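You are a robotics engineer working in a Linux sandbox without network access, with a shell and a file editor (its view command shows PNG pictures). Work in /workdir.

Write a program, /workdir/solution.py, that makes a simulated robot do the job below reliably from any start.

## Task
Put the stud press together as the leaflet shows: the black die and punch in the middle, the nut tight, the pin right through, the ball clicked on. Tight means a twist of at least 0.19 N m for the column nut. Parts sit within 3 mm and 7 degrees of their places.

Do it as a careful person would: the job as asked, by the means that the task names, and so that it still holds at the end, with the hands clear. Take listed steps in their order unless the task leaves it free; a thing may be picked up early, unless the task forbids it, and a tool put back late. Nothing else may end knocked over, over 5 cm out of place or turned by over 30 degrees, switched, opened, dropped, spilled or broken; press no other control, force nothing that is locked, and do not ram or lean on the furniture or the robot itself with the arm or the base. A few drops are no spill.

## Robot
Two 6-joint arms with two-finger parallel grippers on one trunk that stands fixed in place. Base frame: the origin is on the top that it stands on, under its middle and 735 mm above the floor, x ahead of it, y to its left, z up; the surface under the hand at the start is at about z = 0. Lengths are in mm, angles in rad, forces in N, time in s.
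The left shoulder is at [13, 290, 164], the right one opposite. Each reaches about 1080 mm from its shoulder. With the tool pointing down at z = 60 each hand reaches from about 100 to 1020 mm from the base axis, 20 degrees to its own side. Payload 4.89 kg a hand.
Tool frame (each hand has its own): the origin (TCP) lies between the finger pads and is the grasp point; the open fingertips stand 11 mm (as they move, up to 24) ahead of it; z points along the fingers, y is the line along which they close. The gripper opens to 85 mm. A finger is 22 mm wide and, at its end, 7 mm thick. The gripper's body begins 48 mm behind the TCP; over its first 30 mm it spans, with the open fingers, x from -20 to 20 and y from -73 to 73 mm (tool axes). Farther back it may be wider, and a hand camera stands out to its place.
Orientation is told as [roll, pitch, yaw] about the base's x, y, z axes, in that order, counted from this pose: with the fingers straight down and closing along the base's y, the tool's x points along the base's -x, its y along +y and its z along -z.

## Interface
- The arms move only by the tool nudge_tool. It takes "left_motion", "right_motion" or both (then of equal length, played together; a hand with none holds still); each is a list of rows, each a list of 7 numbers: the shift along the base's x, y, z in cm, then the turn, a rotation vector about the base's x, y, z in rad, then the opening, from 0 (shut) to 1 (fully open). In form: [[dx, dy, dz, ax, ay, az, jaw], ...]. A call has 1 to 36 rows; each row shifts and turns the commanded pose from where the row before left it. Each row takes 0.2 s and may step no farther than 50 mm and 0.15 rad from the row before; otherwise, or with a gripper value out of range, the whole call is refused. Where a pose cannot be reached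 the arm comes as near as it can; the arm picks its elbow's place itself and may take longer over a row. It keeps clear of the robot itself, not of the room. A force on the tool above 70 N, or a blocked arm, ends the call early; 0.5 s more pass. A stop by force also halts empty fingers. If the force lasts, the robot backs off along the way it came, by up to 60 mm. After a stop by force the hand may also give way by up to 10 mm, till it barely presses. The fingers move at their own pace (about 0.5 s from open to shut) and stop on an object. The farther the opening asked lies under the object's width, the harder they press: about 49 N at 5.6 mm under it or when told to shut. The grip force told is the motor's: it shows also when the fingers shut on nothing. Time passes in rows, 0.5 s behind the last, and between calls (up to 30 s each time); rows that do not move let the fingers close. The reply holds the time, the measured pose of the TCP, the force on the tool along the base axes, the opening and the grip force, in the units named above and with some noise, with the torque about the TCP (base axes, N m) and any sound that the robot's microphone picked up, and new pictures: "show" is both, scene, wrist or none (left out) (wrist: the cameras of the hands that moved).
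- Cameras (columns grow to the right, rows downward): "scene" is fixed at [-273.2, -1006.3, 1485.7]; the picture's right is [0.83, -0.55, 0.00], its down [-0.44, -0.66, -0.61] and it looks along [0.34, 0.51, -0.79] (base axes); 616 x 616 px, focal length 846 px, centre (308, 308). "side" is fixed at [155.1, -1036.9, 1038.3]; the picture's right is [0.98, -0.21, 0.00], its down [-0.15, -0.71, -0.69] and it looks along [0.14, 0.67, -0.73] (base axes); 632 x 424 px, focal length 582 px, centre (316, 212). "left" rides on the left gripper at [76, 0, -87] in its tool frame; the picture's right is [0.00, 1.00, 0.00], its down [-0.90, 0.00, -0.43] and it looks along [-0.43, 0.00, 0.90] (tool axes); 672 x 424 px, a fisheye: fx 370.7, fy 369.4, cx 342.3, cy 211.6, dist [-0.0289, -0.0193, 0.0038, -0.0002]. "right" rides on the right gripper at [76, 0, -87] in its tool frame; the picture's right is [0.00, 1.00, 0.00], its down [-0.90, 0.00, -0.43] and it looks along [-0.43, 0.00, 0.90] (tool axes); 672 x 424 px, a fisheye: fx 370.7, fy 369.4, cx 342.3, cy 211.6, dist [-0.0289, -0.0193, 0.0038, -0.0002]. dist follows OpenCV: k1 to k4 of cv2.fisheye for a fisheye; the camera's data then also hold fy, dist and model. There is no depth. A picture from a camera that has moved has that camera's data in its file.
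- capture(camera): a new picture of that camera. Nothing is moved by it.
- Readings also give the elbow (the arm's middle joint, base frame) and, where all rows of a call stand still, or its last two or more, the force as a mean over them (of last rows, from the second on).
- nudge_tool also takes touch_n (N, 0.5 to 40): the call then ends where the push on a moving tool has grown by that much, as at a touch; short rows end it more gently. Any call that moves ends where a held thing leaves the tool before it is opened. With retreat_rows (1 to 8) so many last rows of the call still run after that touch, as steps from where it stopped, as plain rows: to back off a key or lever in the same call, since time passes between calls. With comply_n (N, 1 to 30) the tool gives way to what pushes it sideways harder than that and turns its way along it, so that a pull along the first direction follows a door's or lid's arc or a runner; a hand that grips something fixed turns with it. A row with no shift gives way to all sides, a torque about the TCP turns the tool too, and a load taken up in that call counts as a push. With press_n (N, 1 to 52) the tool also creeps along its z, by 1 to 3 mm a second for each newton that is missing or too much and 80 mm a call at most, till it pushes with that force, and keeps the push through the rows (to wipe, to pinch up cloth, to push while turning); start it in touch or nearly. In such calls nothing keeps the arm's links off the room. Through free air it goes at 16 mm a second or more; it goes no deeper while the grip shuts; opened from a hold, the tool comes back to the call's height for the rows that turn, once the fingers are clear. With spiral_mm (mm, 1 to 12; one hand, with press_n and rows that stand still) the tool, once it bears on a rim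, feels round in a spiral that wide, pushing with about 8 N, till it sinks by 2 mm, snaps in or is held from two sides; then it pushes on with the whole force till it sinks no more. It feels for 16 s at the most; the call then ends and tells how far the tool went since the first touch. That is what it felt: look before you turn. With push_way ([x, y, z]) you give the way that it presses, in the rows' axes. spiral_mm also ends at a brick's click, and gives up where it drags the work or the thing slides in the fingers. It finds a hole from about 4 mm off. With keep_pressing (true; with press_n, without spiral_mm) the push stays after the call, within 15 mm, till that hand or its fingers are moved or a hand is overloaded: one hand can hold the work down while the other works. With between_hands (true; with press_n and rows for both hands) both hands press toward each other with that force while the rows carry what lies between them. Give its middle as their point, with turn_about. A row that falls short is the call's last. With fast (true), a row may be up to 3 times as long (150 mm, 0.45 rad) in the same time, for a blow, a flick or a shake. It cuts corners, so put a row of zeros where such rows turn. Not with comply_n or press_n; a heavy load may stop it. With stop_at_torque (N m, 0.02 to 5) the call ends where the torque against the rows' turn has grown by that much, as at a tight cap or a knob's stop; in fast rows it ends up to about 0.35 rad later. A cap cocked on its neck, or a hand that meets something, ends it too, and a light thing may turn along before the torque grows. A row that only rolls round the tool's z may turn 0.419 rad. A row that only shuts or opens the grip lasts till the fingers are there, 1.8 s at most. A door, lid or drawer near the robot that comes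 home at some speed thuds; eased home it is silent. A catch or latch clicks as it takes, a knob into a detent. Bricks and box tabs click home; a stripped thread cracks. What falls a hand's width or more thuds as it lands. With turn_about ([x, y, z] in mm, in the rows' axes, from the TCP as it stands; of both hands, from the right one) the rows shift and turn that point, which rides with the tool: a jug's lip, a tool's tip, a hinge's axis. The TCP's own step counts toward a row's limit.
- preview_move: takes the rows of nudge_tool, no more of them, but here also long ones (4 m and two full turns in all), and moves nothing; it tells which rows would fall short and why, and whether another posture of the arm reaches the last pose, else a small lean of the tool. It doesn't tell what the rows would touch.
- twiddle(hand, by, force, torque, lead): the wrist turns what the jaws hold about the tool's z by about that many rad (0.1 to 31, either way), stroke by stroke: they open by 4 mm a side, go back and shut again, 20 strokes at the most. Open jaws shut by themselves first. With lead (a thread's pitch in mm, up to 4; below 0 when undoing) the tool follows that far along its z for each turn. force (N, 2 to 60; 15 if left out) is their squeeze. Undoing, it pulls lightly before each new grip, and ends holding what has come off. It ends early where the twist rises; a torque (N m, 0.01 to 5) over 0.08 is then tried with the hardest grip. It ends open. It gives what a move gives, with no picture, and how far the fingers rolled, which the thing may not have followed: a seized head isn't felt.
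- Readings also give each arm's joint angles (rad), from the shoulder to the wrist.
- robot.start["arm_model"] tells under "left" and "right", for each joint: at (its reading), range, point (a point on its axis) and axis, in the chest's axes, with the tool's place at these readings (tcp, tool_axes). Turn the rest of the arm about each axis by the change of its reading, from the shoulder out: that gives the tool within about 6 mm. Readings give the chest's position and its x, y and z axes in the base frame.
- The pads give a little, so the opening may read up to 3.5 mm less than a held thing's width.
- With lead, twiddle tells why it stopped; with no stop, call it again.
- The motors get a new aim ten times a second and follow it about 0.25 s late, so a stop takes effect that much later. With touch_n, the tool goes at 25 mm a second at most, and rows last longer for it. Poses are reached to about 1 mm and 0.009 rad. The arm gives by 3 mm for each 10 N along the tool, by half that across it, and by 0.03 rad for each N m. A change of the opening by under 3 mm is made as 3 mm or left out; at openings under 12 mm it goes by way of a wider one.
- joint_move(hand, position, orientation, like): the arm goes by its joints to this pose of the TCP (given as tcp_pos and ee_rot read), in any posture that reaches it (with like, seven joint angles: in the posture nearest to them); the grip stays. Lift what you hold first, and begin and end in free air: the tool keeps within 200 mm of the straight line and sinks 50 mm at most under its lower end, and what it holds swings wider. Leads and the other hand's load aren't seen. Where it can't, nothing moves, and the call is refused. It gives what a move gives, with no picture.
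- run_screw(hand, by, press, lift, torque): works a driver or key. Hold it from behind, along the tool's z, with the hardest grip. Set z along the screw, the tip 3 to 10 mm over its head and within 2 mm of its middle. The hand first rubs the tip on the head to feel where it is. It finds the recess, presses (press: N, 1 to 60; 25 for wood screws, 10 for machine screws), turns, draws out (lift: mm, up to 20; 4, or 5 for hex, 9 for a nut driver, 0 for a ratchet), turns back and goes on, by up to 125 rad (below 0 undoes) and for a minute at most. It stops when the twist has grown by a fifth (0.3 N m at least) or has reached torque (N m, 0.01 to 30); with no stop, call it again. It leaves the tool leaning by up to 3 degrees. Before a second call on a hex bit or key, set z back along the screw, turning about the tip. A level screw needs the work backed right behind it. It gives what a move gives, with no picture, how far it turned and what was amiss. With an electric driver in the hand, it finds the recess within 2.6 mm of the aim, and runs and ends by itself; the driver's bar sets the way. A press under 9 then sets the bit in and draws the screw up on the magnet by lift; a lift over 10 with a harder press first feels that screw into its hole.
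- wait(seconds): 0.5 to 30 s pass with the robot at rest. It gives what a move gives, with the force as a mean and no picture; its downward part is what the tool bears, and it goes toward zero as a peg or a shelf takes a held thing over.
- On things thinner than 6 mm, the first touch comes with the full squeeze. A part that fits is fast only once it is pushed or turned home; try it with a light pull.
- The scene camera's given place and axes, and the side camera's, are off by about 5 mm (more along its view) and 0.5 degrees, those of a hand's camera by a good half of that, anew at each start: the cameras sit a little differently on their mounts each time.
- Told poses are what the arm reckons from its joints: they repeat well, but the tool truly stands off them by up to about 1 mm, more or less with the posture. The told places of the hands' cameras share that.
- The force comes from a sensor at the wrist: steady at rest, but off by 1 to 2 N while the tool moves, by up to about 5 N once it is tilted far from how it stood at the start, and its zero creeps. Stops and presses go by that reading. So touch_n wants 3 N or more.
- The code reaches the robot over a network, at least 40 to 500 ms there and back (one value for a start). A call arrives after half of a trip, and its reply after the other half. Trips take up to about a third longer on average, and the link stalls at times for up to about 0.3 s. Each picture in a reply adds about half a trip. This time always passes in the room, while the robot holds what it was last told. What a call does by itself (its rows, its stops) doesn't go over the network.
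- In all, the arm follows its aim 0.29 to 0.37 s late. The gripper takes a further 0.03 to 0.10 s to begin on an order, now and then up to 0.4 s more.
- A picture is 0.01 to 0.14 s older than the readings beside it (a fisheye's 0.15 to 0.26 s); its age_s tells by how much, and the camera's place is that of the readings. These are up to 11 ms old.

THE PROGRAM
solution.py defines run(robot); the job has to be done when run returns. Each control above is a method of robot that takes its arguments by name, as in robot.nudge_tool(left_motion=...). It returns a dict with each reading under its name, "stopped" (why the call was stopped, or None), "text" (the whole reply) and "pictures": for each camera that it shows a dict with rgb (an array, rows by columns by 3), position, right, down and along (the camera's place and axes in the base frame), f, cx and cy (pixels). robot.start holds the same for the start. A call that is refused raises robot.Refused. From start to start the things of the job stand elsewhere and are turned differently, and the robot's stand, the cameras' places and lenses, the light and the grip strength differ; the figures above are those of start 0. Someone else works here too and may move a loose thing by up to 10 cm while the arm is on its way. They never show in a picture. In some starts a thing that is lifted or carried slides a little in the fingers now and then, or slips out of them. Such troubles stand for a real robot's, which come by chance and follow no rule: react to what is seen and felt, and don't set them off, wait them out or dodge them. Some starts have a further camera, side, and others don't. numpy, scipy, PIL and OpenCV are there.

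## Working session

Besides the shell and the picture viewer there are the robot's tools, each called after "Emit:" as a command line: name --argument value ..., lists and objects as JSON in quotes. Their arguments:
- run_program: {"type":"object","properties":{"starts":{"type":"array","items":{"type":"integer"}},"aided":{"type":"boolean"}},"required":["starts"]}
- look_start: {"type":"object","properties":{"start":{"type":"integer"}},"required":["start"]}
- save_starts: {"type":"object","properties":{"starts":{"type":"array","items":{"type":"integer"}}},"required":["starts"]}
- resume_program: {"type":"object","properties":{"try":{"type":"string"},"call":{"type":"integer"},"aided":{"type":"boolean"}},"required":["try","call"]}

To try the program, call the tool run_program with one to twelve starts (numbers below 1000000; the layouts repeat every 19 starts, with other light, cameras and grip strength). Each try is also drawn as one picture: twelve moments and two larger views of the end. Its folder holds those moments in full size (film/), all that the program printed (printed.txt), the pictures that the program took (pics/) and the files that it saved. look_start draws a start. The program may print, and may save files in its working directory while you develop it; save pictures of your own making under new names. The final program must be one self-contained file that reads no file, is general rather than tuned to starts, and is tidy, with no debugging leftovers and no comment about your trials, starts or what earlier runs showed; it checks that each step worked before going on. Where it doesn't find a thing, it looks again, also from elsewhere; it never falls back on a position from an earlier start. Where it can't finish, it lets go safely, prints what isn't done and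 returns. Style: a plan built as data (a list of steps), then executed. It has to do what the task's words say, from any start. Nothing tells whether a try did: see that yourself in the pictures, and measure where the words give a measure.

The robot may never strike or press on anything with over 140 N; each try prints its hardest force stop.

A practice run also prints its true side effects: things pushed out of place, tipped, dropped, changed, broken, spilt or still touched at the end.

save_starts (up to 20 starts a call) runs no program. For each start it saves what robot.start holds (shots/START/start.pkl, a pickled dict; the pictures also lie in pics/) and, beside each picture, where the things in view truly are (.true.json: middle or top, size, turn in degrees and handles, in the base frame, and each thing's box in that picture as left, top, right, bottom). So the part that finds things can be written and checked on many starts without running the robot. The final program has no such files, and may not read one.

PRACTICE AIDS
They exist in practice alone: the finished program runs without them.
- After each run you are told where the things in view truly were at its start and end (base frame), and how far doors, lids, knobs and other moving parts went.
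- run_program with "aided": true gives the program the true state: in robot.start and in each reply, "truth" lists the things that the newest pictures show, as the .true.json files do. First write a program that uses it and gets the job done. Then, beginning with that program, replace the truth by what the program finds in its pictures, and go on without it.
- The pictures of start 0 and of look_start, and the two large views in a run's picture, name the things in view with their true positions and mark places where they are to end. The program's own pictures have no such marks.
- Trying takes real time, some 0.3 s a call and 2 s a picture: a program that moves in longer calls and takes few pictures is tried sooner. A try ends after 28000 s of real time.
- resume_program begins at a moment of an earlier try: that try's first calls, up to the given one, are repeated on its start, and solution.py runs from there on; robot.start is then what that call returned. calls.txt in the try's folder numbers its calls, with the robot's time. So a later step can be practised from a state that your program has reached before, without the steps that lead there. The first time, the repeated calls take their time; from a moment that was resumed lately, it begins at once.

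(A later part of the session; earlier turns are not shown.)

Emit:
run_program --starts '[43,44,45,46,47,49,50,51,52,53]' --aided true

```text
start 43: the program ran to its end; ended at 630 s after 136 calls; force stops 0; side effects: press die2 on the floor; picture: runs/024_start43/film.png
truly, at the start (base frame, mm): edge fence middle [225.0, 138.0, 28.0], turned 26.0 degrees; press head middle [414.0, 155.0, 48.0], turned -90.0 degrees; thick washer middle [330.0, 285.0, 23.0], turned -90.0 degrees; stud die middle [235.0, -295.0, 26.0], turned -90.0 degrees; return spring middle [377.0, -445.0, 23.0], turned 2.0 degrees; stud punch middle [349.0, -318.0, 43.0], turned 11.0 degrees; eyelet die middle [218.0, -334.0, 20.0], turned 68.0 degrees; return spring middle [512.0, -414.0, 23.0], turned 38.0 degrees; eyelet punch middle [405.0, -370.0, 43.0], turned 122.0 degrees; stud die middle [235.0, -230.0, 26.0], turned -90.0 degrees; return spring middle [547.0, -391.0, 12.0], turned 94.0 degrees; stud punch middle [355.0, -230.0, 43.0], turned -90.0 degrees; press lever middle [456.0, -233.0, 58.0], turned 177.0 degrees; pivot pin middle [450.0, -394.0, 27.0], turned 24.0 degrees; column nut middle [386.0, 307.0, 19.0], turned 148.0 degrees; handle ball middle [492.0, 398.0, 14.0], turned 18.0 degrees
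truly, at the end (base frame, mm): edge fence middle [225.0, 138.0, 28.0], turned 26.0 degrees; press head middle [413.0, 155.0, 48.0], turned -90.0 degrees; thick washer middle [330.0, 285.0, 23.0], turned -90.0 degrees; stud die middle [345.0, -8.0, 44.0], turned -152.0 degrees; return spring middle [377.0, -445.0, 23.0], turned 2.0 degrees; stud punch middle [349.0, -318.0, 43.0], turned 11.0 degrees; eyelet die middle [345.0, -60.0, 44.0], turned 34.0 degrees; return spring middle [512.0, -414.0, 23.0], turned 38.0 degrees; eyelet punch middle [405.0, -370.0, 43.0], turned 122.0 degrees; stud die middle [-187.0, 524.0, -722.0], turned 101.0 degrees; return spring middle [547.0, -391.0, 12.0], turned 94.0 degrees; stud punch middle [355.0, -230.0, 43.0], turned -90.0 degrees; press lever middle [456.0, -233.0, 58.0], turned 177.0 degrees; pivot pin middle [450.0, -394.0, 27.0], turned 18.0 degrees; column nut middle [386.0, 307.0, 19.0], turned 148.0 degrees; handle ball middle [492.0, 398.0, 14.0], turned 18.0 degrees
Setback: the brass die has left the fingers.
Setback: there was no room to take the brass die.
Stopping: the brass die is nowhere to be seen.
Not in place: brass die, fence, head, washer, nut, spring, spring, spring, brass punch, black punch, brass punch, lever, pin, ball.

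start 44: the program ran to its end; ended at 1070 s after 198 calls; force stops 0; side effects: none; picture: runs/024_start44/film.png
truly, at the start (base frame, mm): edge fence middle [233.0, 98.0, 28.0], turned 100.0 degrees; press head middle [352.0, 160.0, 48.0], turned 102.0 degrees; thick washer middle [330.0, 285.0, 23.0], turned -90.0 degrees; stud die middle [264.0, -298.0, 24.0], turned -171.0 degrees; return spring middle [391.0, -262.0, 23.0], turned 123.0 degrees; stud punch middle [355.0, -295.0, 43.0], turned -90.0 degrees; eyelet die middle [262.0, -382.0, 24.0], turned 162.0 degrees; return spring middle [534.0, -386.0, 23.0], turned -170.0 degrees; eyelet punch middle [348.0, -343.0, 43.0], turned 75.0 degrees; stud die middle [279.0, -180.0, 24.0], turned -14.0 degrees; return spring middle [275.0, -447.0, 23.0], turned -107.0 degrees; stud punch middle [345.0, -204.0, 43.0], turned 31.0 degrees; press lever middle [467.0, -270.0, 58.0], turned -90.0 degrees; pivot pin middle [449.0, -394.0, 27.0], turned 21.0 degrees; column nut middle [445.0, 323.0, 19.0], turned -142.0 degrees; handle ball middle [604.0, 297.0, 15.0], turned 83.0 degrees
truly, at the end (base frame, mm): edge fence middle [378.0, -59.0, 46.0], turned 90.0 degrees; press head middle [404.0, -60.0, 122.0], turned -90.0 degrees; thick washer middle [447.0, -24.0, 33.0], turned -127.0 degrees; stud die middle [345.0, -112.0, 44.0], turned -144.0 degrees; return spring middle [391.0, -262.0, 23.0], turned 123.0 degrees; stud punch middle [355.0, -295.0, 43.0], turned -90.0 degrees; eyelet die middle [345.0, -60.0, 44.0], turned -167.0 degrees; return spring middle [534.0, -386.0, 23.0], turned -170.0 degrees; eyelet punch middle [348.0, -343.0, 43.0], turned 75.0 degrees; stud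 die middle [345.0, -8.0, 44.0], turned 5.0 degrees; return spring middle [275.0, -447.0, 23.0], turned -107.0 degrees; stud punch middle [345.0, -204.0, 43.0], turned 31.0 degrees; press lever middle [467.0, -270.0, 58.0], turned -90.0 degrees; pivot pin middle [449.0, -394.0, 27.0], turned 7.0 degrees; column nut middle [445.0, 323.0, 19.0], turned -142.0 degrees; handle ball middle [604.0, 297.0, 15.0], turned 83.0 degrees
Setback: the brass die has left the fingers.
Setback: the head has left the fingers.
Setback: the washer has left the fingers.
Setback: there was no room to take the washer.
Setback: there was no room to take the washer.
Setback: there was no room to take the washer.
Setback: there was no room to take the washer.
Setback: there was no room to take the washer.
Setback: there was no room to take the washer.
Setback: there was no room to take the washer.
Not in place: washer, nut, spring, spring, spring, brass punch, black punch, brass punch, lever, pin, ball.

start 45: the program ran to its end; ended at 1737 s after 468 calls; force stops 0; side effects: none; picture: runs/024_start45/film.png
truly, at the start (base frame, mm): edge fence middle [111.0, 69.0, 7.0], turned -85.0 degrees; press head middle [400.0, 186.0, 48.0], turned 85.0 degrees; thick washer middle [280.0, 335.0, 23.0], turned -90.0 degrees; stud die middle [210.0, -228.0, 20.0], turned 158.0 degrees; return spring middle [447.0, -378.0, 23.0], turned -135.0 degrees; stud punch middle [305.0, -245.0, 43.0], turned -90.0 degrees; eyelet die middle [142.0, -265.0, 13.0], turned -134.0 degrees; return spring middle [135.0, -55.0, 8.0], turned -91.0 degrees; eyelet punch middle [321.0, -282.0, 43.0], turned 79.0 degrees; stud die middle [147.0, -128.0, 13.0], turned -160.0 degrees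; return spring middle [469.0, 22.0, 23.0], turned -159.0 degrees; stud punch middle [232.0, -92.0, 43.0], turned -154.0 degrees; press lever middle [417.0, -220.0, 58.0], turned -90.0 degrees; pivot pin middle [400.0, -344.0, 27.0], turned 24.0 degrees; column nut middle [346.0, 359.0, 19.0], turned 89.0 degrees; handle ball middle [465.0, 353.0, 26.0], turned -2.0 degrees
truly, at the end (base frame, mm): edge fence middle [328.0, -9.0, 46.0], turned -90.0 degrees; press head middle [354.0, -10.0, 123.0], turned -90.0 degrees; thick washer middle [408.0, -10.0, 159.0], turned 165.0 degrees; stud die middle [295.0, -62.0, 44.0], turned -137.0 degrees; return spring middle [295.0, -10.0, 114.0], turned -89.0 degrees; stud punch middle [295.0, 42.0, 106.0], turned -57.0 degrees; eyelet die middle [295.0, -10.0, 44.0], turned 25.0 degrees; return spring middle [296.0, -63.0, 114.0], turned 80.0 degrees; eyelet punch middle [296.0, -10.0, 106.0], turned 110.0 degrees; stud die middle [296.0, 42.0, 44.0], turned -171.0 degrees; stud punch middle [295.0, -63.0, 106.0], turned 84.0 degrees; press lever middle [313.0, -11.0, 185.0], turned -88.0 degrees; pivot pin middle [352.0, -17.0, 147.0], turned -171.0 degrees; column nut middle [408.0, -10.0, 170.0], turned 1.0 degrees; handle ball middle [271.0, -12.0, 232.0], turned -116.0 degrees; yellow rain smock middle [351.0, -685.0, 34.0], its own corners (two of the hem, then the upper outer ends) [[318.0, -694.0, 6.0], [302.0, -710.0, 7.0], [347.0, -795.0, 5.0], [271.0, -594.0, 5.0]], the middle of its top edge [489.0, -720.0, 5.0], 25% lying open
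Setback: the fence has left the fingers.
Setback: the head has left the fingers.
Setback: the washer has left the fingers.
Setback: the nut has left the fingers.
Setback: the spring has left the fingers.
Setback: the brass punch has left the fingers.
Setback: the lever has left the fingers.
Setback: the pin has left the fingers.
Setback: the ball has left the fingers.
The press is assembled.

start 46: the program ran to its end; ended at 2098 s after 507 calls; force stops 0; side effects: none; picture: runs/024_start46/film.png
truly, at the start (base frame, mm): edge fence middle [281.0, 190.0, 28.0], turned -114.0 degrees; press head middle [431.0, 229.0, 48.0], turned -179.0 degrees; thick washer middle [330.0, 335.0, 23.0], turned -90.0 degrees; stud die middle [235.0, -245.0, 26.0], turned -90.0 degrees; return spring middle [246.0, -130.0, 23.0], turned 155.0 degrees; stud punch middle [355.0, -245.0, 43.0], turned -90.0 degrees; eyelet die middle [220.0, -276.0, 22.0], turned 24.0 degrees; return spring middle [427.0, -150.0, 23.0], turned -18.0 degrees; eyelet punch middle [374.0, -297.0, 43.0], turned 14.0 degrees; stud die middle [235.0, -180.0, 26.0], turned -90.0 degrees; return spring middle [293.0, -262.0, 23.0], turned -123.0 degrees; stud punch middle [355.0, -180.0, 43.0], turned -90.0 degrees; press lever middle [325.0, -439.0, 57.0], turned -81.0 degrees; pivot pin middle [449.0, -344.0, 27.0], turned 24.0 degrees; column nut middle [387.0, 376.0, 19.0], turned -176.0 degrees; handle ball middle [575.0, 466.0, 14.0], turned -160.0 degrees
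truly, at the end (base frame, mm): edge fence middle [378.0, -10.0, 46.0], turned 90.0 degrees; press head middle [403.0, -10.0, 123.0], turned -90.0 degrees; thick washer middle [458.0, -10.0, 159.0], turned -140.0 degrees; stud die middle [345.0, -62.0, 44.0], turned -62.0 degrees; return spring middle [345.0, -10.0, 114.0], turned -163.0 degrees; stud punch middle [355.0, -83.0, 55.0], turned -155.0 degrees; eyelet die middle [345.0, -10.0, 44.0], turned -41.0 degrees; return spring middle [344.0, -61.0, 114.0], turned 51.0 degrees; eyelet punch middle [345.0, -10.0, 106.0], turned 47.0 degrees; stud die middle [345.0, 42.0, 44.0], turned -110.0 degrees; return spring middle [345.0, 42.0, 114.0], turned -143.0 degrees; stud punch middle [345.0, 42.0, 106.0], turned -75.0 degrees; press lever middle [325.0, -440.0, 57.0], turned -81.0 degrees; pivot pin middle [450.0, -344.0, 27.0], turned 6.0 degrees; column nut middle [458.0, -10.0, 170.0], turned 56.0 degrees; handle ball middle [575.0, 466.0, 14.0], turned -160.0 degrees
Setback: the brass die has left the fingers.
Setback: the fence has left the fingers.
Setback: out of its seat again: brass die, black die, brass die.
Setback: the nut has left the fingers.
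Setback: the spring has left the fingers.
Setback: the spring has left the fingers.
Setback: the spring cannot be fitted as it is held.
Setback: the spring cannot be fitted as it is held.
Setback: the brass punch has left the fingers.
Setback: there was no room to take the brass punch.
Setback: there was no room to take the brass punch.
Setback: there was no room to take the brass punch.
Setback: there was no room to take the brass punch.
Setback: there was no room to take the brass punch.
Setback: there was no room to take the brass punch.
Setback: there was no room to take the brass punch.
Not in place: brass punch, lever, pin, ball.

start 47: the program ran to its end; ended at 1250 s after 200 calls; force stops 0; side effects: press die0 on the floor; picture: runs/024_start47/film.png
truly, at the start (base frame, mm): edge fence middle [187.0, 174.0, 25.0], turned 60.0 degrees; press head middle [421.0, 253.0, 48.0], turned -155.0 degrees; thick washer middle [330.0, 385.0, 23.0], turned -90.0 degrees; stud die middle [235.0, -195.0, 26.0], turned -90.0 degrees; return spring middle [247.0, -335.0, 23.0], turned 114.0 degrees; stud punch middle [355.0, -195.0, 43.0], turned -90.0 degrees; eyelet die middle [235.0, -260.0, 26.0], turned -90.0 degrees; return spring middle [391.0, -155.0, 23.0], turned -1.0 degrees; eyelet punch middle [388.0, -254.0, 43.0], turned -15.0 degrees; stud die middle [235.0, -130.0, 26.0], turned -90.0 degrees; return spring middle [245.0, -58.0, 23.0], turned -72.0 degrees; stud punch middle [355.0, -130.0, 43.0], turned -90.0 degrees; press lever middle [467.0, -170.0, 58.0], turned -90.0 degrees; pivot pin middle [449.0, -294.0, 27.0], turned 24.0 degrees; column nut middle [460.0, 467.0, 14.0], turned -149.0 degrees; handle ball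 middle [616.0, 382.0, 15.0], turned 94.0 degrees
truly, at the end (base frame, mm): edge fence middle [378.0, 40.0, 46.0], turned -90.0 degrees; press head middle [426.0, 96.0, 87.0], turned -58.0 degrees; thick washer middle [330.0, 385.0, 23.0], turned -90.0 degrees; stud die middle [-455.0, 537.0, -722.0], turned 59.0 degrees; return spring middle [247.0, -335.0, 23.0], turned 114.0 degrees; stud punch middle [355.0, -195.0, 43.0], turned -90.0 degrees; eyelet die middle [345.0, 40.0, 44.0], turned -115.0 degrees; return spring middle [391.0, -155.0, 23.0], turned -1.0 degrees; eyelet punch middle [388.0, -254.0, 43.0], turned -15.0 degrees; stud die middle [345.0, -12.0, 44.0], turned -134.0 degrees; return spring middle [245.0, -58.0, 23.0], turned -72.0 degrees; stud punch middle [355.0, -130.0, 43.0], turned -90.0 degrees; press lever middle [467.0, -170.0, 58.0], turned -90.0 degrees; pivot pin middle [450.0, -294.0, 27.0], turned 10.0 degrees; column nut middle [460.0, 467.0, 13.0], turned -149.0 degrees; handle ball middle [616.0, 382.0, 15.0], turned 94.0 degrees
Setback: the brass die has left the fingers.
Setback: the fence has left the fingers.
Setback: the head has left the fingers.
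Stopping: the head is nowhere to be seen.
Not in place: head, washer, nut, spring, spring, spring, brass punch, black punch, brass punch, lever, pin, ball.

start 49: the program ran to its end; ended at 1176 s after 289 calls; force stops 0; side effects: none; picture: runs/024_start49/film.png
truly, at the start (base frame, mm): edge fence middle [163.0, 295.0, 24.0], turned -6.0 degrees; press head middle [414.0, 205.0, 48.0], turned -90.0 degrees; thick washer middle [330.0, 335.0, 23.0], turned -90.0 degrees; stud die middle [235.0, -245.0, 26.0], turned -90.0 degrees; return spring middle [267.0, -346.0, 23.0], turned -145.0 degrees; stud punch middle [355.0, -245.0, 43.0], turned -90.0 degrees; eyelet die middle [218.0, -325.0, 24.0], turned 8.0 degrees; return spring middle [273.0, -65.0, 23.0], turned 129.0 degrees; eyelet punch middle [380.0, -295.0, 43.0], turned -43.0 degrees; stud die middle [235.0, -180.0, 26.0], turned -90.0 degrees; return spring middle [211.0, -132.0, 23.0], turned -38.0 degrees; stud punch middle [355.0, -180.0, 43.0], turned -90.0 degrees; press lever middle [467.0, -220.0, 58.0], turned -90.0 degrees; pivot pin middle [449.0, -344.0, 27.0], turned 24.0 degrees; column nut middle [414.0, 365.0, 19.0], turned -54.0 degrees; handle ball middle [491.0, 399.0, 26.0], turned 82.0 degrees
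truly, at the end (base frame, mm): edge fence middle [378.0, -11.0, 46.0], turned 90.0 degrees; press head middle [404.0, -10.0, 123.0], turned -90.0 degrees; thick washer middle [459.0, -10.0, 159.0], turned -145.0 degrees; stud die middle [345.0, 42.0, 44.0], turned -75.0 degrees; return spring middle [345.0, -10.0, 114.0], turned -144.0 degrees; stud punch middle [355.0, -245.0, 43.0], turned -90.0 degrees; eyelet die middle [345.0, -10.0, 44.0], turned 16.0 degrees; return spring middle [306.0, 0.0, 19.0], turned 173.0 degrees; eyelet punch middle [380.0, -295.0, 43.0], turned -43.0 degrees; stud die middle [345.0, -62.0, 44.0], turned -67.0 degrees; return spring middle [346.0, 42.0, 114.0], turned -40.0 degrees; stud punch middle [355.0, -180.0, 43.0], turned -90.0 degrees; press lever middle [467.0, -220.0, 58.0], turned -90.0 degrees; pivot pin middle [450.0, -344.0, 27.0], turned 6.0 degrees; column nut middle [458.0, -10.0, 170.0], turned 138.0 degrees; handle ball middle [491.0, 399.0, 26.0], turned 82.0 degrees
Setback: the brass die has left the fingers.
Setback: the head has left the fingers.
Setback: the washer has left the fingers.
Setback: the spring has left the fingers.
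Setback: the spring is no longer where it was.
Setback: the spring is no longer where it was.
Setback: the spring is no longer where it was.
Setback: the fingers did not close on the spring as they should.
Setback: there was no room to take the spring.
Setback: the fingers did not close on the spring as they should.
Setback: the spring is no longer where it was.
Setback: the fingers did not close on the spring as they should.
Not in place: spring, brass punch, black punch, brass punch, lever, pin, ball.

start 50: the program ran to its end; ended at 935 s after 199 calls; force stops 0; side effects: none; picture: runs/024_start50/film.png
truly, at the start (base frame, mm): edge fence middle [182.0, 242.0, 25.0], turned 134.0 degrees; press head middle [368.0, 202.0, 48.0], turned -162.0 degrees; thick washer middle [330.0, 335.0, 23.0], turned -90.0 degrees; stud die middle [251.0, -226.0, 24.0], turned -3.0 degrees; return spring middle [411.0, -315.0, 23.0], turned 134.0 degrees; stud punch middle [334.0, -241.0, 43.0], turned 129.0 degrees; eyelet die middle [193.0, -305.0, 13.0], turned -84.0 degrees; return spring middle [433.0, -450.0, 8.0], turned 178.0 degrees; eyelet punch middle [344.0, -342.0, 43.0], turned 13.0 degrees; stud die middle [216.0, -140.0, 24.0], turned -60.0 degrees; return spring middle [220.0, -390.0, 23.0], turned 63.0 degrees; stud punch middle [283.0, -113.0, 43.0], turned -5.0 degrees; press lever middle [557.0, -336.0, 53.0], turned 82.0 degrees; pivot pin middle [449.0, -344.0, 27.0], turned 24.0 degrees; column nut middle [386.0, 389.0, 19.0], turned -129.0 degrees; handle ball middle [499.0, 369.0, 26.0], turned -94.0 degrees
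truly, at the end (base frame, mm): edge fence middle [290.0, 41.0, 18.0], turned 87.0 degrees; press head middle [435.0, 221.0, 48.0], turned -118.0 degrees; thick washer middle [330.0, 335.0, 23.0], turned -90.0 degrees; stud die middle [240.0, 10.0, 21.0], turned -67.0 degrees; return spring middle [411.0, -315.0, 23.0], turned 134.0 degrees; stud punch middle [334.0, -241.0, 43.0], turned 129.0 degrees; eyelet die middle [342.0, -6.0, 53.0], turned 128.0 degrees; return spring middle [433.0, -450.0, 8.0], turned 178.0 degrees; eyelet punch middle [344.0, -342.0, 43.0], turned 13.0 degrees; stud die middle [283.0, -84.0, 22.0], turned 103.0 degrees; return spring middle [220.0, -390.0, 23.0], turned 63.0 degrees; stud punch middle [475.0, -220.0, 43.0], turned -39.0 degrees; press lever middle [557.0, -336.0, 53.0], turned 82.0 degrees; pivot pin middle [449.0, -344.0, 27.0], turned 7.0 degrees; column nut middle [386.0, 389.0, 19.0], turned -129.0 degrees; handle ball middle [499.0, 369.0, 26.0], turned -94.0 degrees
Setback: the fence has left the fingers.
Setback: there was no room to take the fence.
Setback: there was no room to take the fence.
Setback: there was no room to take the fence.
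Setback: there was no room to take the fence.
Setback: there was no room to take the fence.
Setback: there was no room to take the fence.
Setback: there was no room to take the fence.
Not in place: fence, head, washer, nut, spring, spring, spring, brass punch, black punch, brass punch, lever, pin, ball.

start 51: the program ran to its end; ended at 1072 s after 165 calls; force stops 0; side effects: none; picture: runs/024_start51/film.png
truly, at the start (base frame, mm): edge fence middle [222.0, 211.0, 28.0], turned 41.0 degrees; press head middle [414.0, 305.0, 48.0], turned -90.0 degrees; thick washer middle [330.0, 435.0, 23.0], turned -90.0 degrees; stud die middle [235.0, -145.0, 26.0], turned -90.0 degrees; return spring middle [196.0, -254.0, 12.0], turned 89.0 degrees; stud punch middle [355.0, -145.0, 43.0], turned -90.0 degrees; eyelet die middle [245.0, -238.0, 20.0], turned -161.0 degrees; return spring middle [337.0, -313.0, 23.0], turned 67.0 degrees; eyelet punch middle [298.0, -180.0, 43.0], turned 131.0 degrees; stud die middle [255.0, -54.0, 20.0], turned 148.0 degrees; return spring middle [209.0, -93.0, 23.0], turned -70.0 degrees; stud punch middle [287.0, -20.0, 43.0], turned 34.0 degrees; press lever middle [465.0, -131.0, 58.0], turned -167.0 degrees; pivot pin middle [449.0, -244.0, 27.0], turned 24.0 degrees; column nut middle [394.0, 486.0, 19.0], turned -127.0 degrees; handle ball middle [525.0, 459.0, 26.0], turned 23.0 degrees
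truly, at the end (base frame, mm): edge fence middle [378.0, 90.0, 46.0], turned 90.0 degrees; press head middle [420.0, 133.0, 89.0], turned -55.0 degrees; thick washer middle [330.0, 435.0, 23.0], turned -90.0 degrees; stud die middle [229.0, -5.0, 22.0], turned -105.0 degrees; return spring middle [196.0, -254.0, 12.0], turned 89.0 degrees; stud punch middle [355.0, -145.0, 43.0], turned -90.0 degrees; eyelet die middle [345.0, 90.0, 44.0], turned 160.0 degrees; return spring middle [337.0, -313.0, 23.0], turned 67.0 degrees; eyelet punch middle [298.0, -180.0, 43.0], turned 131.0 degrees; stud die middle [345.0, 38.0, 44.0], turned 152.0 degrees; return spring middle [209.0, -93.0, 23.0], turned -70.0 degrees; stud punch middle [287.0, -20.0, 43.0], turned 34.0 degrees; press lever middle [465.0, -131.0, 58.0], turned -167.0 degrees; pivot pin middle [450.0, -244.0, 27.0], turned 18.0 degrees; column nut middle [394.0, 486.0, 19.0], turned -127.0 degrees; handle ball middle [525.0, 459.0, 26.0], turned 23.0 degrees
Setback: the head has left the fingers.
Stopping: the head is nowhere to be seen.
Not in place: head, washer, nut, spring, spring, spring, brass punch, black punch, brass punch, lever, pin, ball.

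start 52: the program ran to its end; ended at 1233 s after 204 calls; force stops 0; side effects: none; picture: runs/024_start52/film.png
truly, at the start (base frame, mm): edge fence middle [176.0, 191.0, 25.0], turned 0.0 degrees; press head middle [443.0, 202.0, 48.0], turned -68.0 degrees; thick washer middle [330.0, 335.0, 23.0], turned -90.0 degrees; stud die middle [266.0, -234.0, 20.0], turned 0.0 degrees; return spring middle [406.0, -328.0, 23.0], turned -157.0 degrees; stud punch middle [344.0, -262.0, 43.0], turned -81.0 degrees; eyelet die middle [262.0, -340.0, 24.0], turned 103.0 degrees; return spring middle [398.0, -400.0, 23.0], turned 12.0 degrees; eyelet punch middle [355.0, -310.0, 43.0], turned -90.0 degrees; stud die middle [282.0, -142.0, 24.0], turned 156.0 degrees; return spring middle [233.0, 40.0, 23.0], turned -28.0 degrees; stud punch middle [332.0, -161.0, 43.0], turned 134.0 degrees; press lever middle [467.0, -220.0, 58.0], turned -90.0 degrees; pivot pin middle [450.0, -344.0, 27.0], turned 24.0 degrees; column nut middle [469.0, 423.0, 10.0], turned 28.0 degrees; handle ball middle [584.0, 391.0, 14.0], turned -46.0 degrees
truly, at the end (base frame, mm): edge fence middle [378.0, -11.0, 46.0], turned -90.0 degrees; press head middle [438.0, 157.0, 63.0], turned -74.0 degrees; thick washer middle [330.0, 335.0, 23.0], turned -90.0 degrees; stud die middle [345.0, 42.0, 44.0], turned 70.0 degrees; return spring middle [406.0, -328.0, 23.0], turned -157.0 degrees; stud punch middle [344.0, -262.0, 43.0], turned -81.0 degrees; eyelet die middle [345.0, -10.0, 44.0], turned 145.0 degrees; return spring middle [398.0, -400.0, 23.0], turned 12.0 degrees; eyelet punch middle [355.0, -310.0, 43.0], turned -90.0 degrees; stud die middle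 [345.0, -62.0, 44.0], turned -164.0 degrees; return spring middle [279.0, 122.0, 23.0], turned -29.0 degrees; stud punch middle [332.0, -161.0, 43.0], turned 134.0 degrees; press lever middle [467.0, -220.0, 58.0], turned -90.0 degrees; pivot pin middle [450.0, -344.0, 27.0], turned 15.0 degrees; column nut middle [469.0, 423.0, 10.0], turned 28.0 degrees; handle ball middle [584.0, 391.0, 14.0], turned -46.0 degrees
Setback: the brass die has left the fingers.
Setback: the black die has left the fingers.
Setback: the head has left the fingers.
Stopping: the head is nowhere to be seen.
Not in place: head, washer, nut, spring, spring, spring, brass punch, black punch, brass punch, lever, pin, ball.

start 53: the program ran to its end; ended at 1987 s after 349 calls; force stops 0; side effects: none; picture: runs/024_start53/film.png
truly, at the start (base frame, mm): edge fence middle [103.0, 111.0, 23.0], turned -41.0 degrees; press head middle [364.0, 255.0, 48.0], turned -90.0 degrees; thick washer middle [280.0, 385.0, 23.0], turned -90.0 degrees; stud die middle [185.0, -195.0, 26.0], turned -90.0 degrees; return spring middle [157.0, -108.0, 23.0], turned 47.0 degrees; stud punch middle [305.0, -195.0, 43.0], turned -90.0 degrees; eyelet die middle [142.0, -217.0, 13.0], turned -167.0 degrees; return spring middle [507.0, -340.0, 8.0], turned -88.0 degrees; eyelet punch middle [293.0, -235.0, 43.0], turned 119.0 degrees; stud die middle [221.0, -57.0, 24.0], turned 87.0 degrees; return spring middle [441.0, -300.0, 23.0], turned -15.0 degrees; stud punch middle [305.0, -130.0, 43.0], turned -90.0 degrees; press lever middle [398.0, -171.0, 58.0], turned -98.0 degrees; pivot pin middle [399.0, -294.0, 27.0], turned 24.0 degrees; column nut middle [388.0, 425.0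, 19.0], turned 42.0 degrees; handle ball middle [473.0, 430.0, 26.0], turned 178.0 degrees
truly, at the end (base frame, mm): edge fence middle [103.0, 111.0, 23.0], turned -41.0 degrees; press head middle [407.0, 311.0, 48.0], turned -108.0 degrees; thick washer middle [280.0, 385.0, 23.0], turned -90.0 degrees; stud die middle [185.0, -195.0, 26.0], turned -90.0 degrees; return spring middle [157.0, -108.0, 23.0], turned 47.0 degrees; stud punch middle [305.0, -195.0, 43.0], turned -90.0 degrees; eyelet die middle [34.0, -326.0, 11.0], turned 79.0 degrees; return spring middle [507.0, -340.0, 8.0], turned -88.0 degrees; eyelet punch middle [293.0, -235.0, 43.0], turned 119.0 degrees; stud die middle [295.0, 92.0, 44.0], turned 89.0 degrees; return spring middle [441.0, -300.0, 23.0], turned -15.0 degrees; stud punch middle [305.0, -130.0, 43.0], turned -90.0 degrees; press lever middle [398.0, -171.0, 58.0], turned -98.0 degrees; pivot pin middle [400.0, -294.0, 27.0], turned 17.0 degrees; column nut middle [388.0, 425.0, 19.0], turned 42.0 degrees; handle ball middle [473.0, 430.0, 26.0], turned 178.0 degrees
Setback: the black die has left the fingers.
Setback: there was no room to take the black die.
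Setback: there was no room to take the black die.
Setback: there was no room to take the black die.
Setback: there was no room to take the black die.
Setback: there was no room to take the black die.
Setback: there was no room to take the black die.
Setback: there was no room to take the black die.
Not in place: black die, brass die, fence, head, washer, nut, spring, spring, spring, brass punch, black punch, brass punch, lever, pin, ball.
```

```bash
cd /workdir
for s in 43 44 46 47 49 50 51 52 53; do echo "== $s"; n=$(grep -n DROP runs/024_start$s/log.txt | tail -1 | cut -d: -f1); tail -n +$n runs/024_start$s/log.txt | grep "DROP\|examine\|choose_pick\|!! pick\|like" | head -7 | cut -c1-150; done
```

```text
== 43
  129 #33     DROP brass die row 8 [343.9 -7.5 109.2] w 0.00
  142 #36 examine brass die ['v026', 'v027'] [233.8 -294.0 27.1] moved 1.17 tilt 9 [0.82] cpu1.1
  142 #36 choose_pick right lean 9 w 21.20 cost 0.70 mid [0.0 -0.0 30.3] rel 0 cpu0.4
  146 #38     like 0.77
  176 #50 is_seated brass die True ['v030'] like 0.81 off [-0.5 -0.3 0.3] drift [-0.3 -0.1 0.1 -0.5] cpu0.2
  184 #52 examine black die ['v031', 'v032'] [217.4 -333.1 20.7] moved 0.72 tilt 65 [0.82] cpu1.0
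  184 #52 choose_pick right lean 65 w 21.20 cost 1.05 mid [-7.0 -0.0 30.3] rel 0 cpu0.7
== 44
  937 #175     DROP washer row 10 [459.0 -60.7 219.7] w 0.00
  987 #184 examine washer ['v106', 'v107'] [446.8 -24.6 31.6] moved 0.36 tilt 0 [0.81] cpu1.4
  987 #184 examine washer ['v106', 'v107'] [446.8 -24.6 31.6] moved 172.76 tilt 0 [0.81] cpu12.4
  987 #184 choose_pick NONE cpu2.7
 1000 #186 examine washer ['v108', 'v109'] [446.6 -24.5 31.7] moved 0.30 tilt 0 [0.81] cpu1.2
 1000 #186 choose_pick NONE cpu2.4
 1012 #188 examine washer ['v110', 'v111'] [446.6 -24.5 31.7] moved 0.04 tilt 0 [0.81] cpu1.2
== 46
 1638 #431     DROP brass punch row 6 [345.9 -61.0 216.0] w 0.00
 1667 #436 examine brass punch [] [346.0 -61.1 179.1] moved 0.00 tilt 0 [0.31] cpu9.9
 1741 #453 examine brass punch [] [356.4 -51.2 78.0] moved 0.00 tilt 93 [0.2] cpu5.5
 1767 #457 examine brass punch [] [359.8 -62.4 52.0] moved 0.00 tilt 83 [0.3] cpu6.4
 1836 #474 examine brass punch [] [364.9 -49.1 69.7] moved 0.00 tilt 83 [0.17] cpu6.5
 1861 #478 examine brass punch [] [353.5 -40.9 81.5] moved 0.00 tilt 83 [0.24] cpu8.0
 1911 #493 examine brass punch ['v225', 'v226'] [355.4 -82.4 55.2] moved 1.21 tilt 41 [0.68] cpu1.2
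== 47
  453 #131     DROP head row 9 [404.3 38.6 262.7] w 0.00
  532 #136 examine head [] [404.6 38.5 232.7] moved 0.00 tilt 0 [0.23] cpu334.5
  673 #152 examine head [] [509.1 -78.5 49.3] moved 0.00 tilt 169 [0.13] cpu118.8
  758 #157 examine head [] [508.0 75.6 52.1] moved 0.00 tilt 169 [0.25] cpu125.4
  901 #173 examine head [] [500.4 -23.0 50.4] moved 0.00 tilt 178 [0.15] cpu157.1
  989 #178 examine head [] [428.6 75.4 96.2] moved 0.00 tilt 8 [0.27] cpu178.8
 1132 #194 examine head [] [479.4 -89.1 48.9] moved 0.00 tilt 177 [0.13] cpu122.4
== 49
  914 #206     DROP spring row 5 [346.7 41.5 159.5] w 0.00
  923 #209 examine spring ['v097', 'v098'] [210.3 -132.8 23.2] moved 0.89 tilt 0 [0.81] cpu0.7
  923 #209 choose_pick right lean 0 w 16 cost 0.18 mid [0.0 -0.0 19.1] rel 0 cpu0.1
  928 #211     like 0.87
  950 #222 is_seated spring True ['v101'] like 0.95 off [-0.1 -0.5 -0.7] drift [0.1 0.2 0.4 -0.3] cpu0.2
  962 #224 examine spring ['v102', 'v103'] [265.7 -346.0 23.3] moved 1.94 tilt 0 [0.86] cpu0.8
  962 #224 choose_pick right lean 15 w 16 cost 0.27 mid [-0.9 -0.0 22.0] rel 15 cpu0.2
== 50
  271 #81     DROP fence row 8 [376.3 -39.9 100.6] w 0.00
  322 #87 examine fence ['v044', 'v045'] [290.4 41.3 18.2] moved 1.28 tilt 90 [0.71] cpu12.1
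  322 #87 examine fence ['v044', 'v045'] [290.4 41.3 18.2] moved 119.90 tilt 90 [0.71] cpu44.1
  322 #87 choose_pick NONE cpu1.2
  344 #89 examine head ['v046', 'v047'] [368.6 202.3 47.5] moved 0.97 tilt 0 [0.7] cpu4.4
  356 #91     like 0.69
  381 #101 examine head ['v049', 'v050'] [436.4 220.3 47.6] moved 1.02 tilt 0 [0.71] cpu62.4
== 51
  278 #95     DROP head row 7 [402.5 89.8 262.6] w 0.00
  358 #101 examine head [] [402.9 89.9 232.6] moved 0.00 tilt 0 [0.28] cpu351.2
  502 #118 examine head [] [507.8 27.3 51.9] moved 0.00 tilt 169 [0.2] cpu136.1
  587 #122 examine head [] [508.9 170.5 85.7] moved 0.00 tilt 88 [0.27] cpu154.9
  724 #138 examine head [] [502.7 12.5 49.1] moved 0.00 tilt 177 [0.15] cpu142.0
  811 #143 examine head [] [500.3 126.7 85.4] moved 0.00 tilt 87 [0.35] cpu176.1
  956 #159 examine head [] [424.2 126.1 93.9] moved 0.00 tilt 7 [0.25] cpu203.5
== 52
  432 #134     DROP head row 7 [423.7 95.9 239.7] w 0.00
  514 #139 examine head [] [424.2 95.9 210.0] moved 0.00 tilt 0 [0.27] cpu311.7
  656 #155 examine head [] [503.2 -92.1 46.7] moved 0.00 tilt 176 [0.24] cpu118.4
  742 #160 examine head [] [471.2 103.4 57.5] moved 0.00 tilt 90 [0.17] cpu142.9
  883 #176 examine head [] [496.9 -232.9 56.0] moved 0.00 tilt 101 [0.2] cpu172.5
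  968 #180 examine head [] [504.2 -14.9 85.2] moved 0.00 tilt 91 [0.25] cpu164.6
 1109 #197 examine head [] [480.6 -131.8 48.8] moved 0.00 tilt 177 [0.31] cpu128.7
== 53
  176 #48     DROP black die row 10 [299.0 45.2 109.7] w 0.00
  210 #54 examine black die [] [296.3 40.5 80.1] moved 0.00 tilt 0 [0.14] cpu10.9
  343 #74 examine black die [] [294.6 379.1 26.7] moved 0.00 tilt 57 [0.33] cpu18.1
  343 #74 examine black die [] [294.6 379.1 26.7] moved 181.61 tilt 57 [0.33] cpu34.1
  376 #78 examine black die [] [38.9 336.8 14.2] moved 0.00 tilt 114 [0.41] cpu21.1
  479 #94 examine black die ['v071', 'v072', 'v073', 'v074'] [416.2 254.5 67.5] moved 12.95 tilt 0 [0.51] cpu16.3
  479 #94 choose_pick NONE cpu2.4
```

```bash
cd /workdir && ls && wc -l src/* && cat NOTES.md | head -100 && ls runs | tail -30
```

```text
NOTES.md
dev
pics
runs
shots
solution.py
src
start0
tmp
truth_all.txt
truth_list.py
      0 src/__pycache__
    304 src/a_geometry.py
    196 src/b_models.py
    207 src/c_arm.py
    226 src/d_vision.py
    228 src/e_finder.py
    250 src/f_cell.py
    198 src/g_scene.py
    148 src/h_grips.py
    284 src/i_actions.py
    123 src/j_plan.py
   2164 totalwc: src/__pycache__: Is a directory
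```

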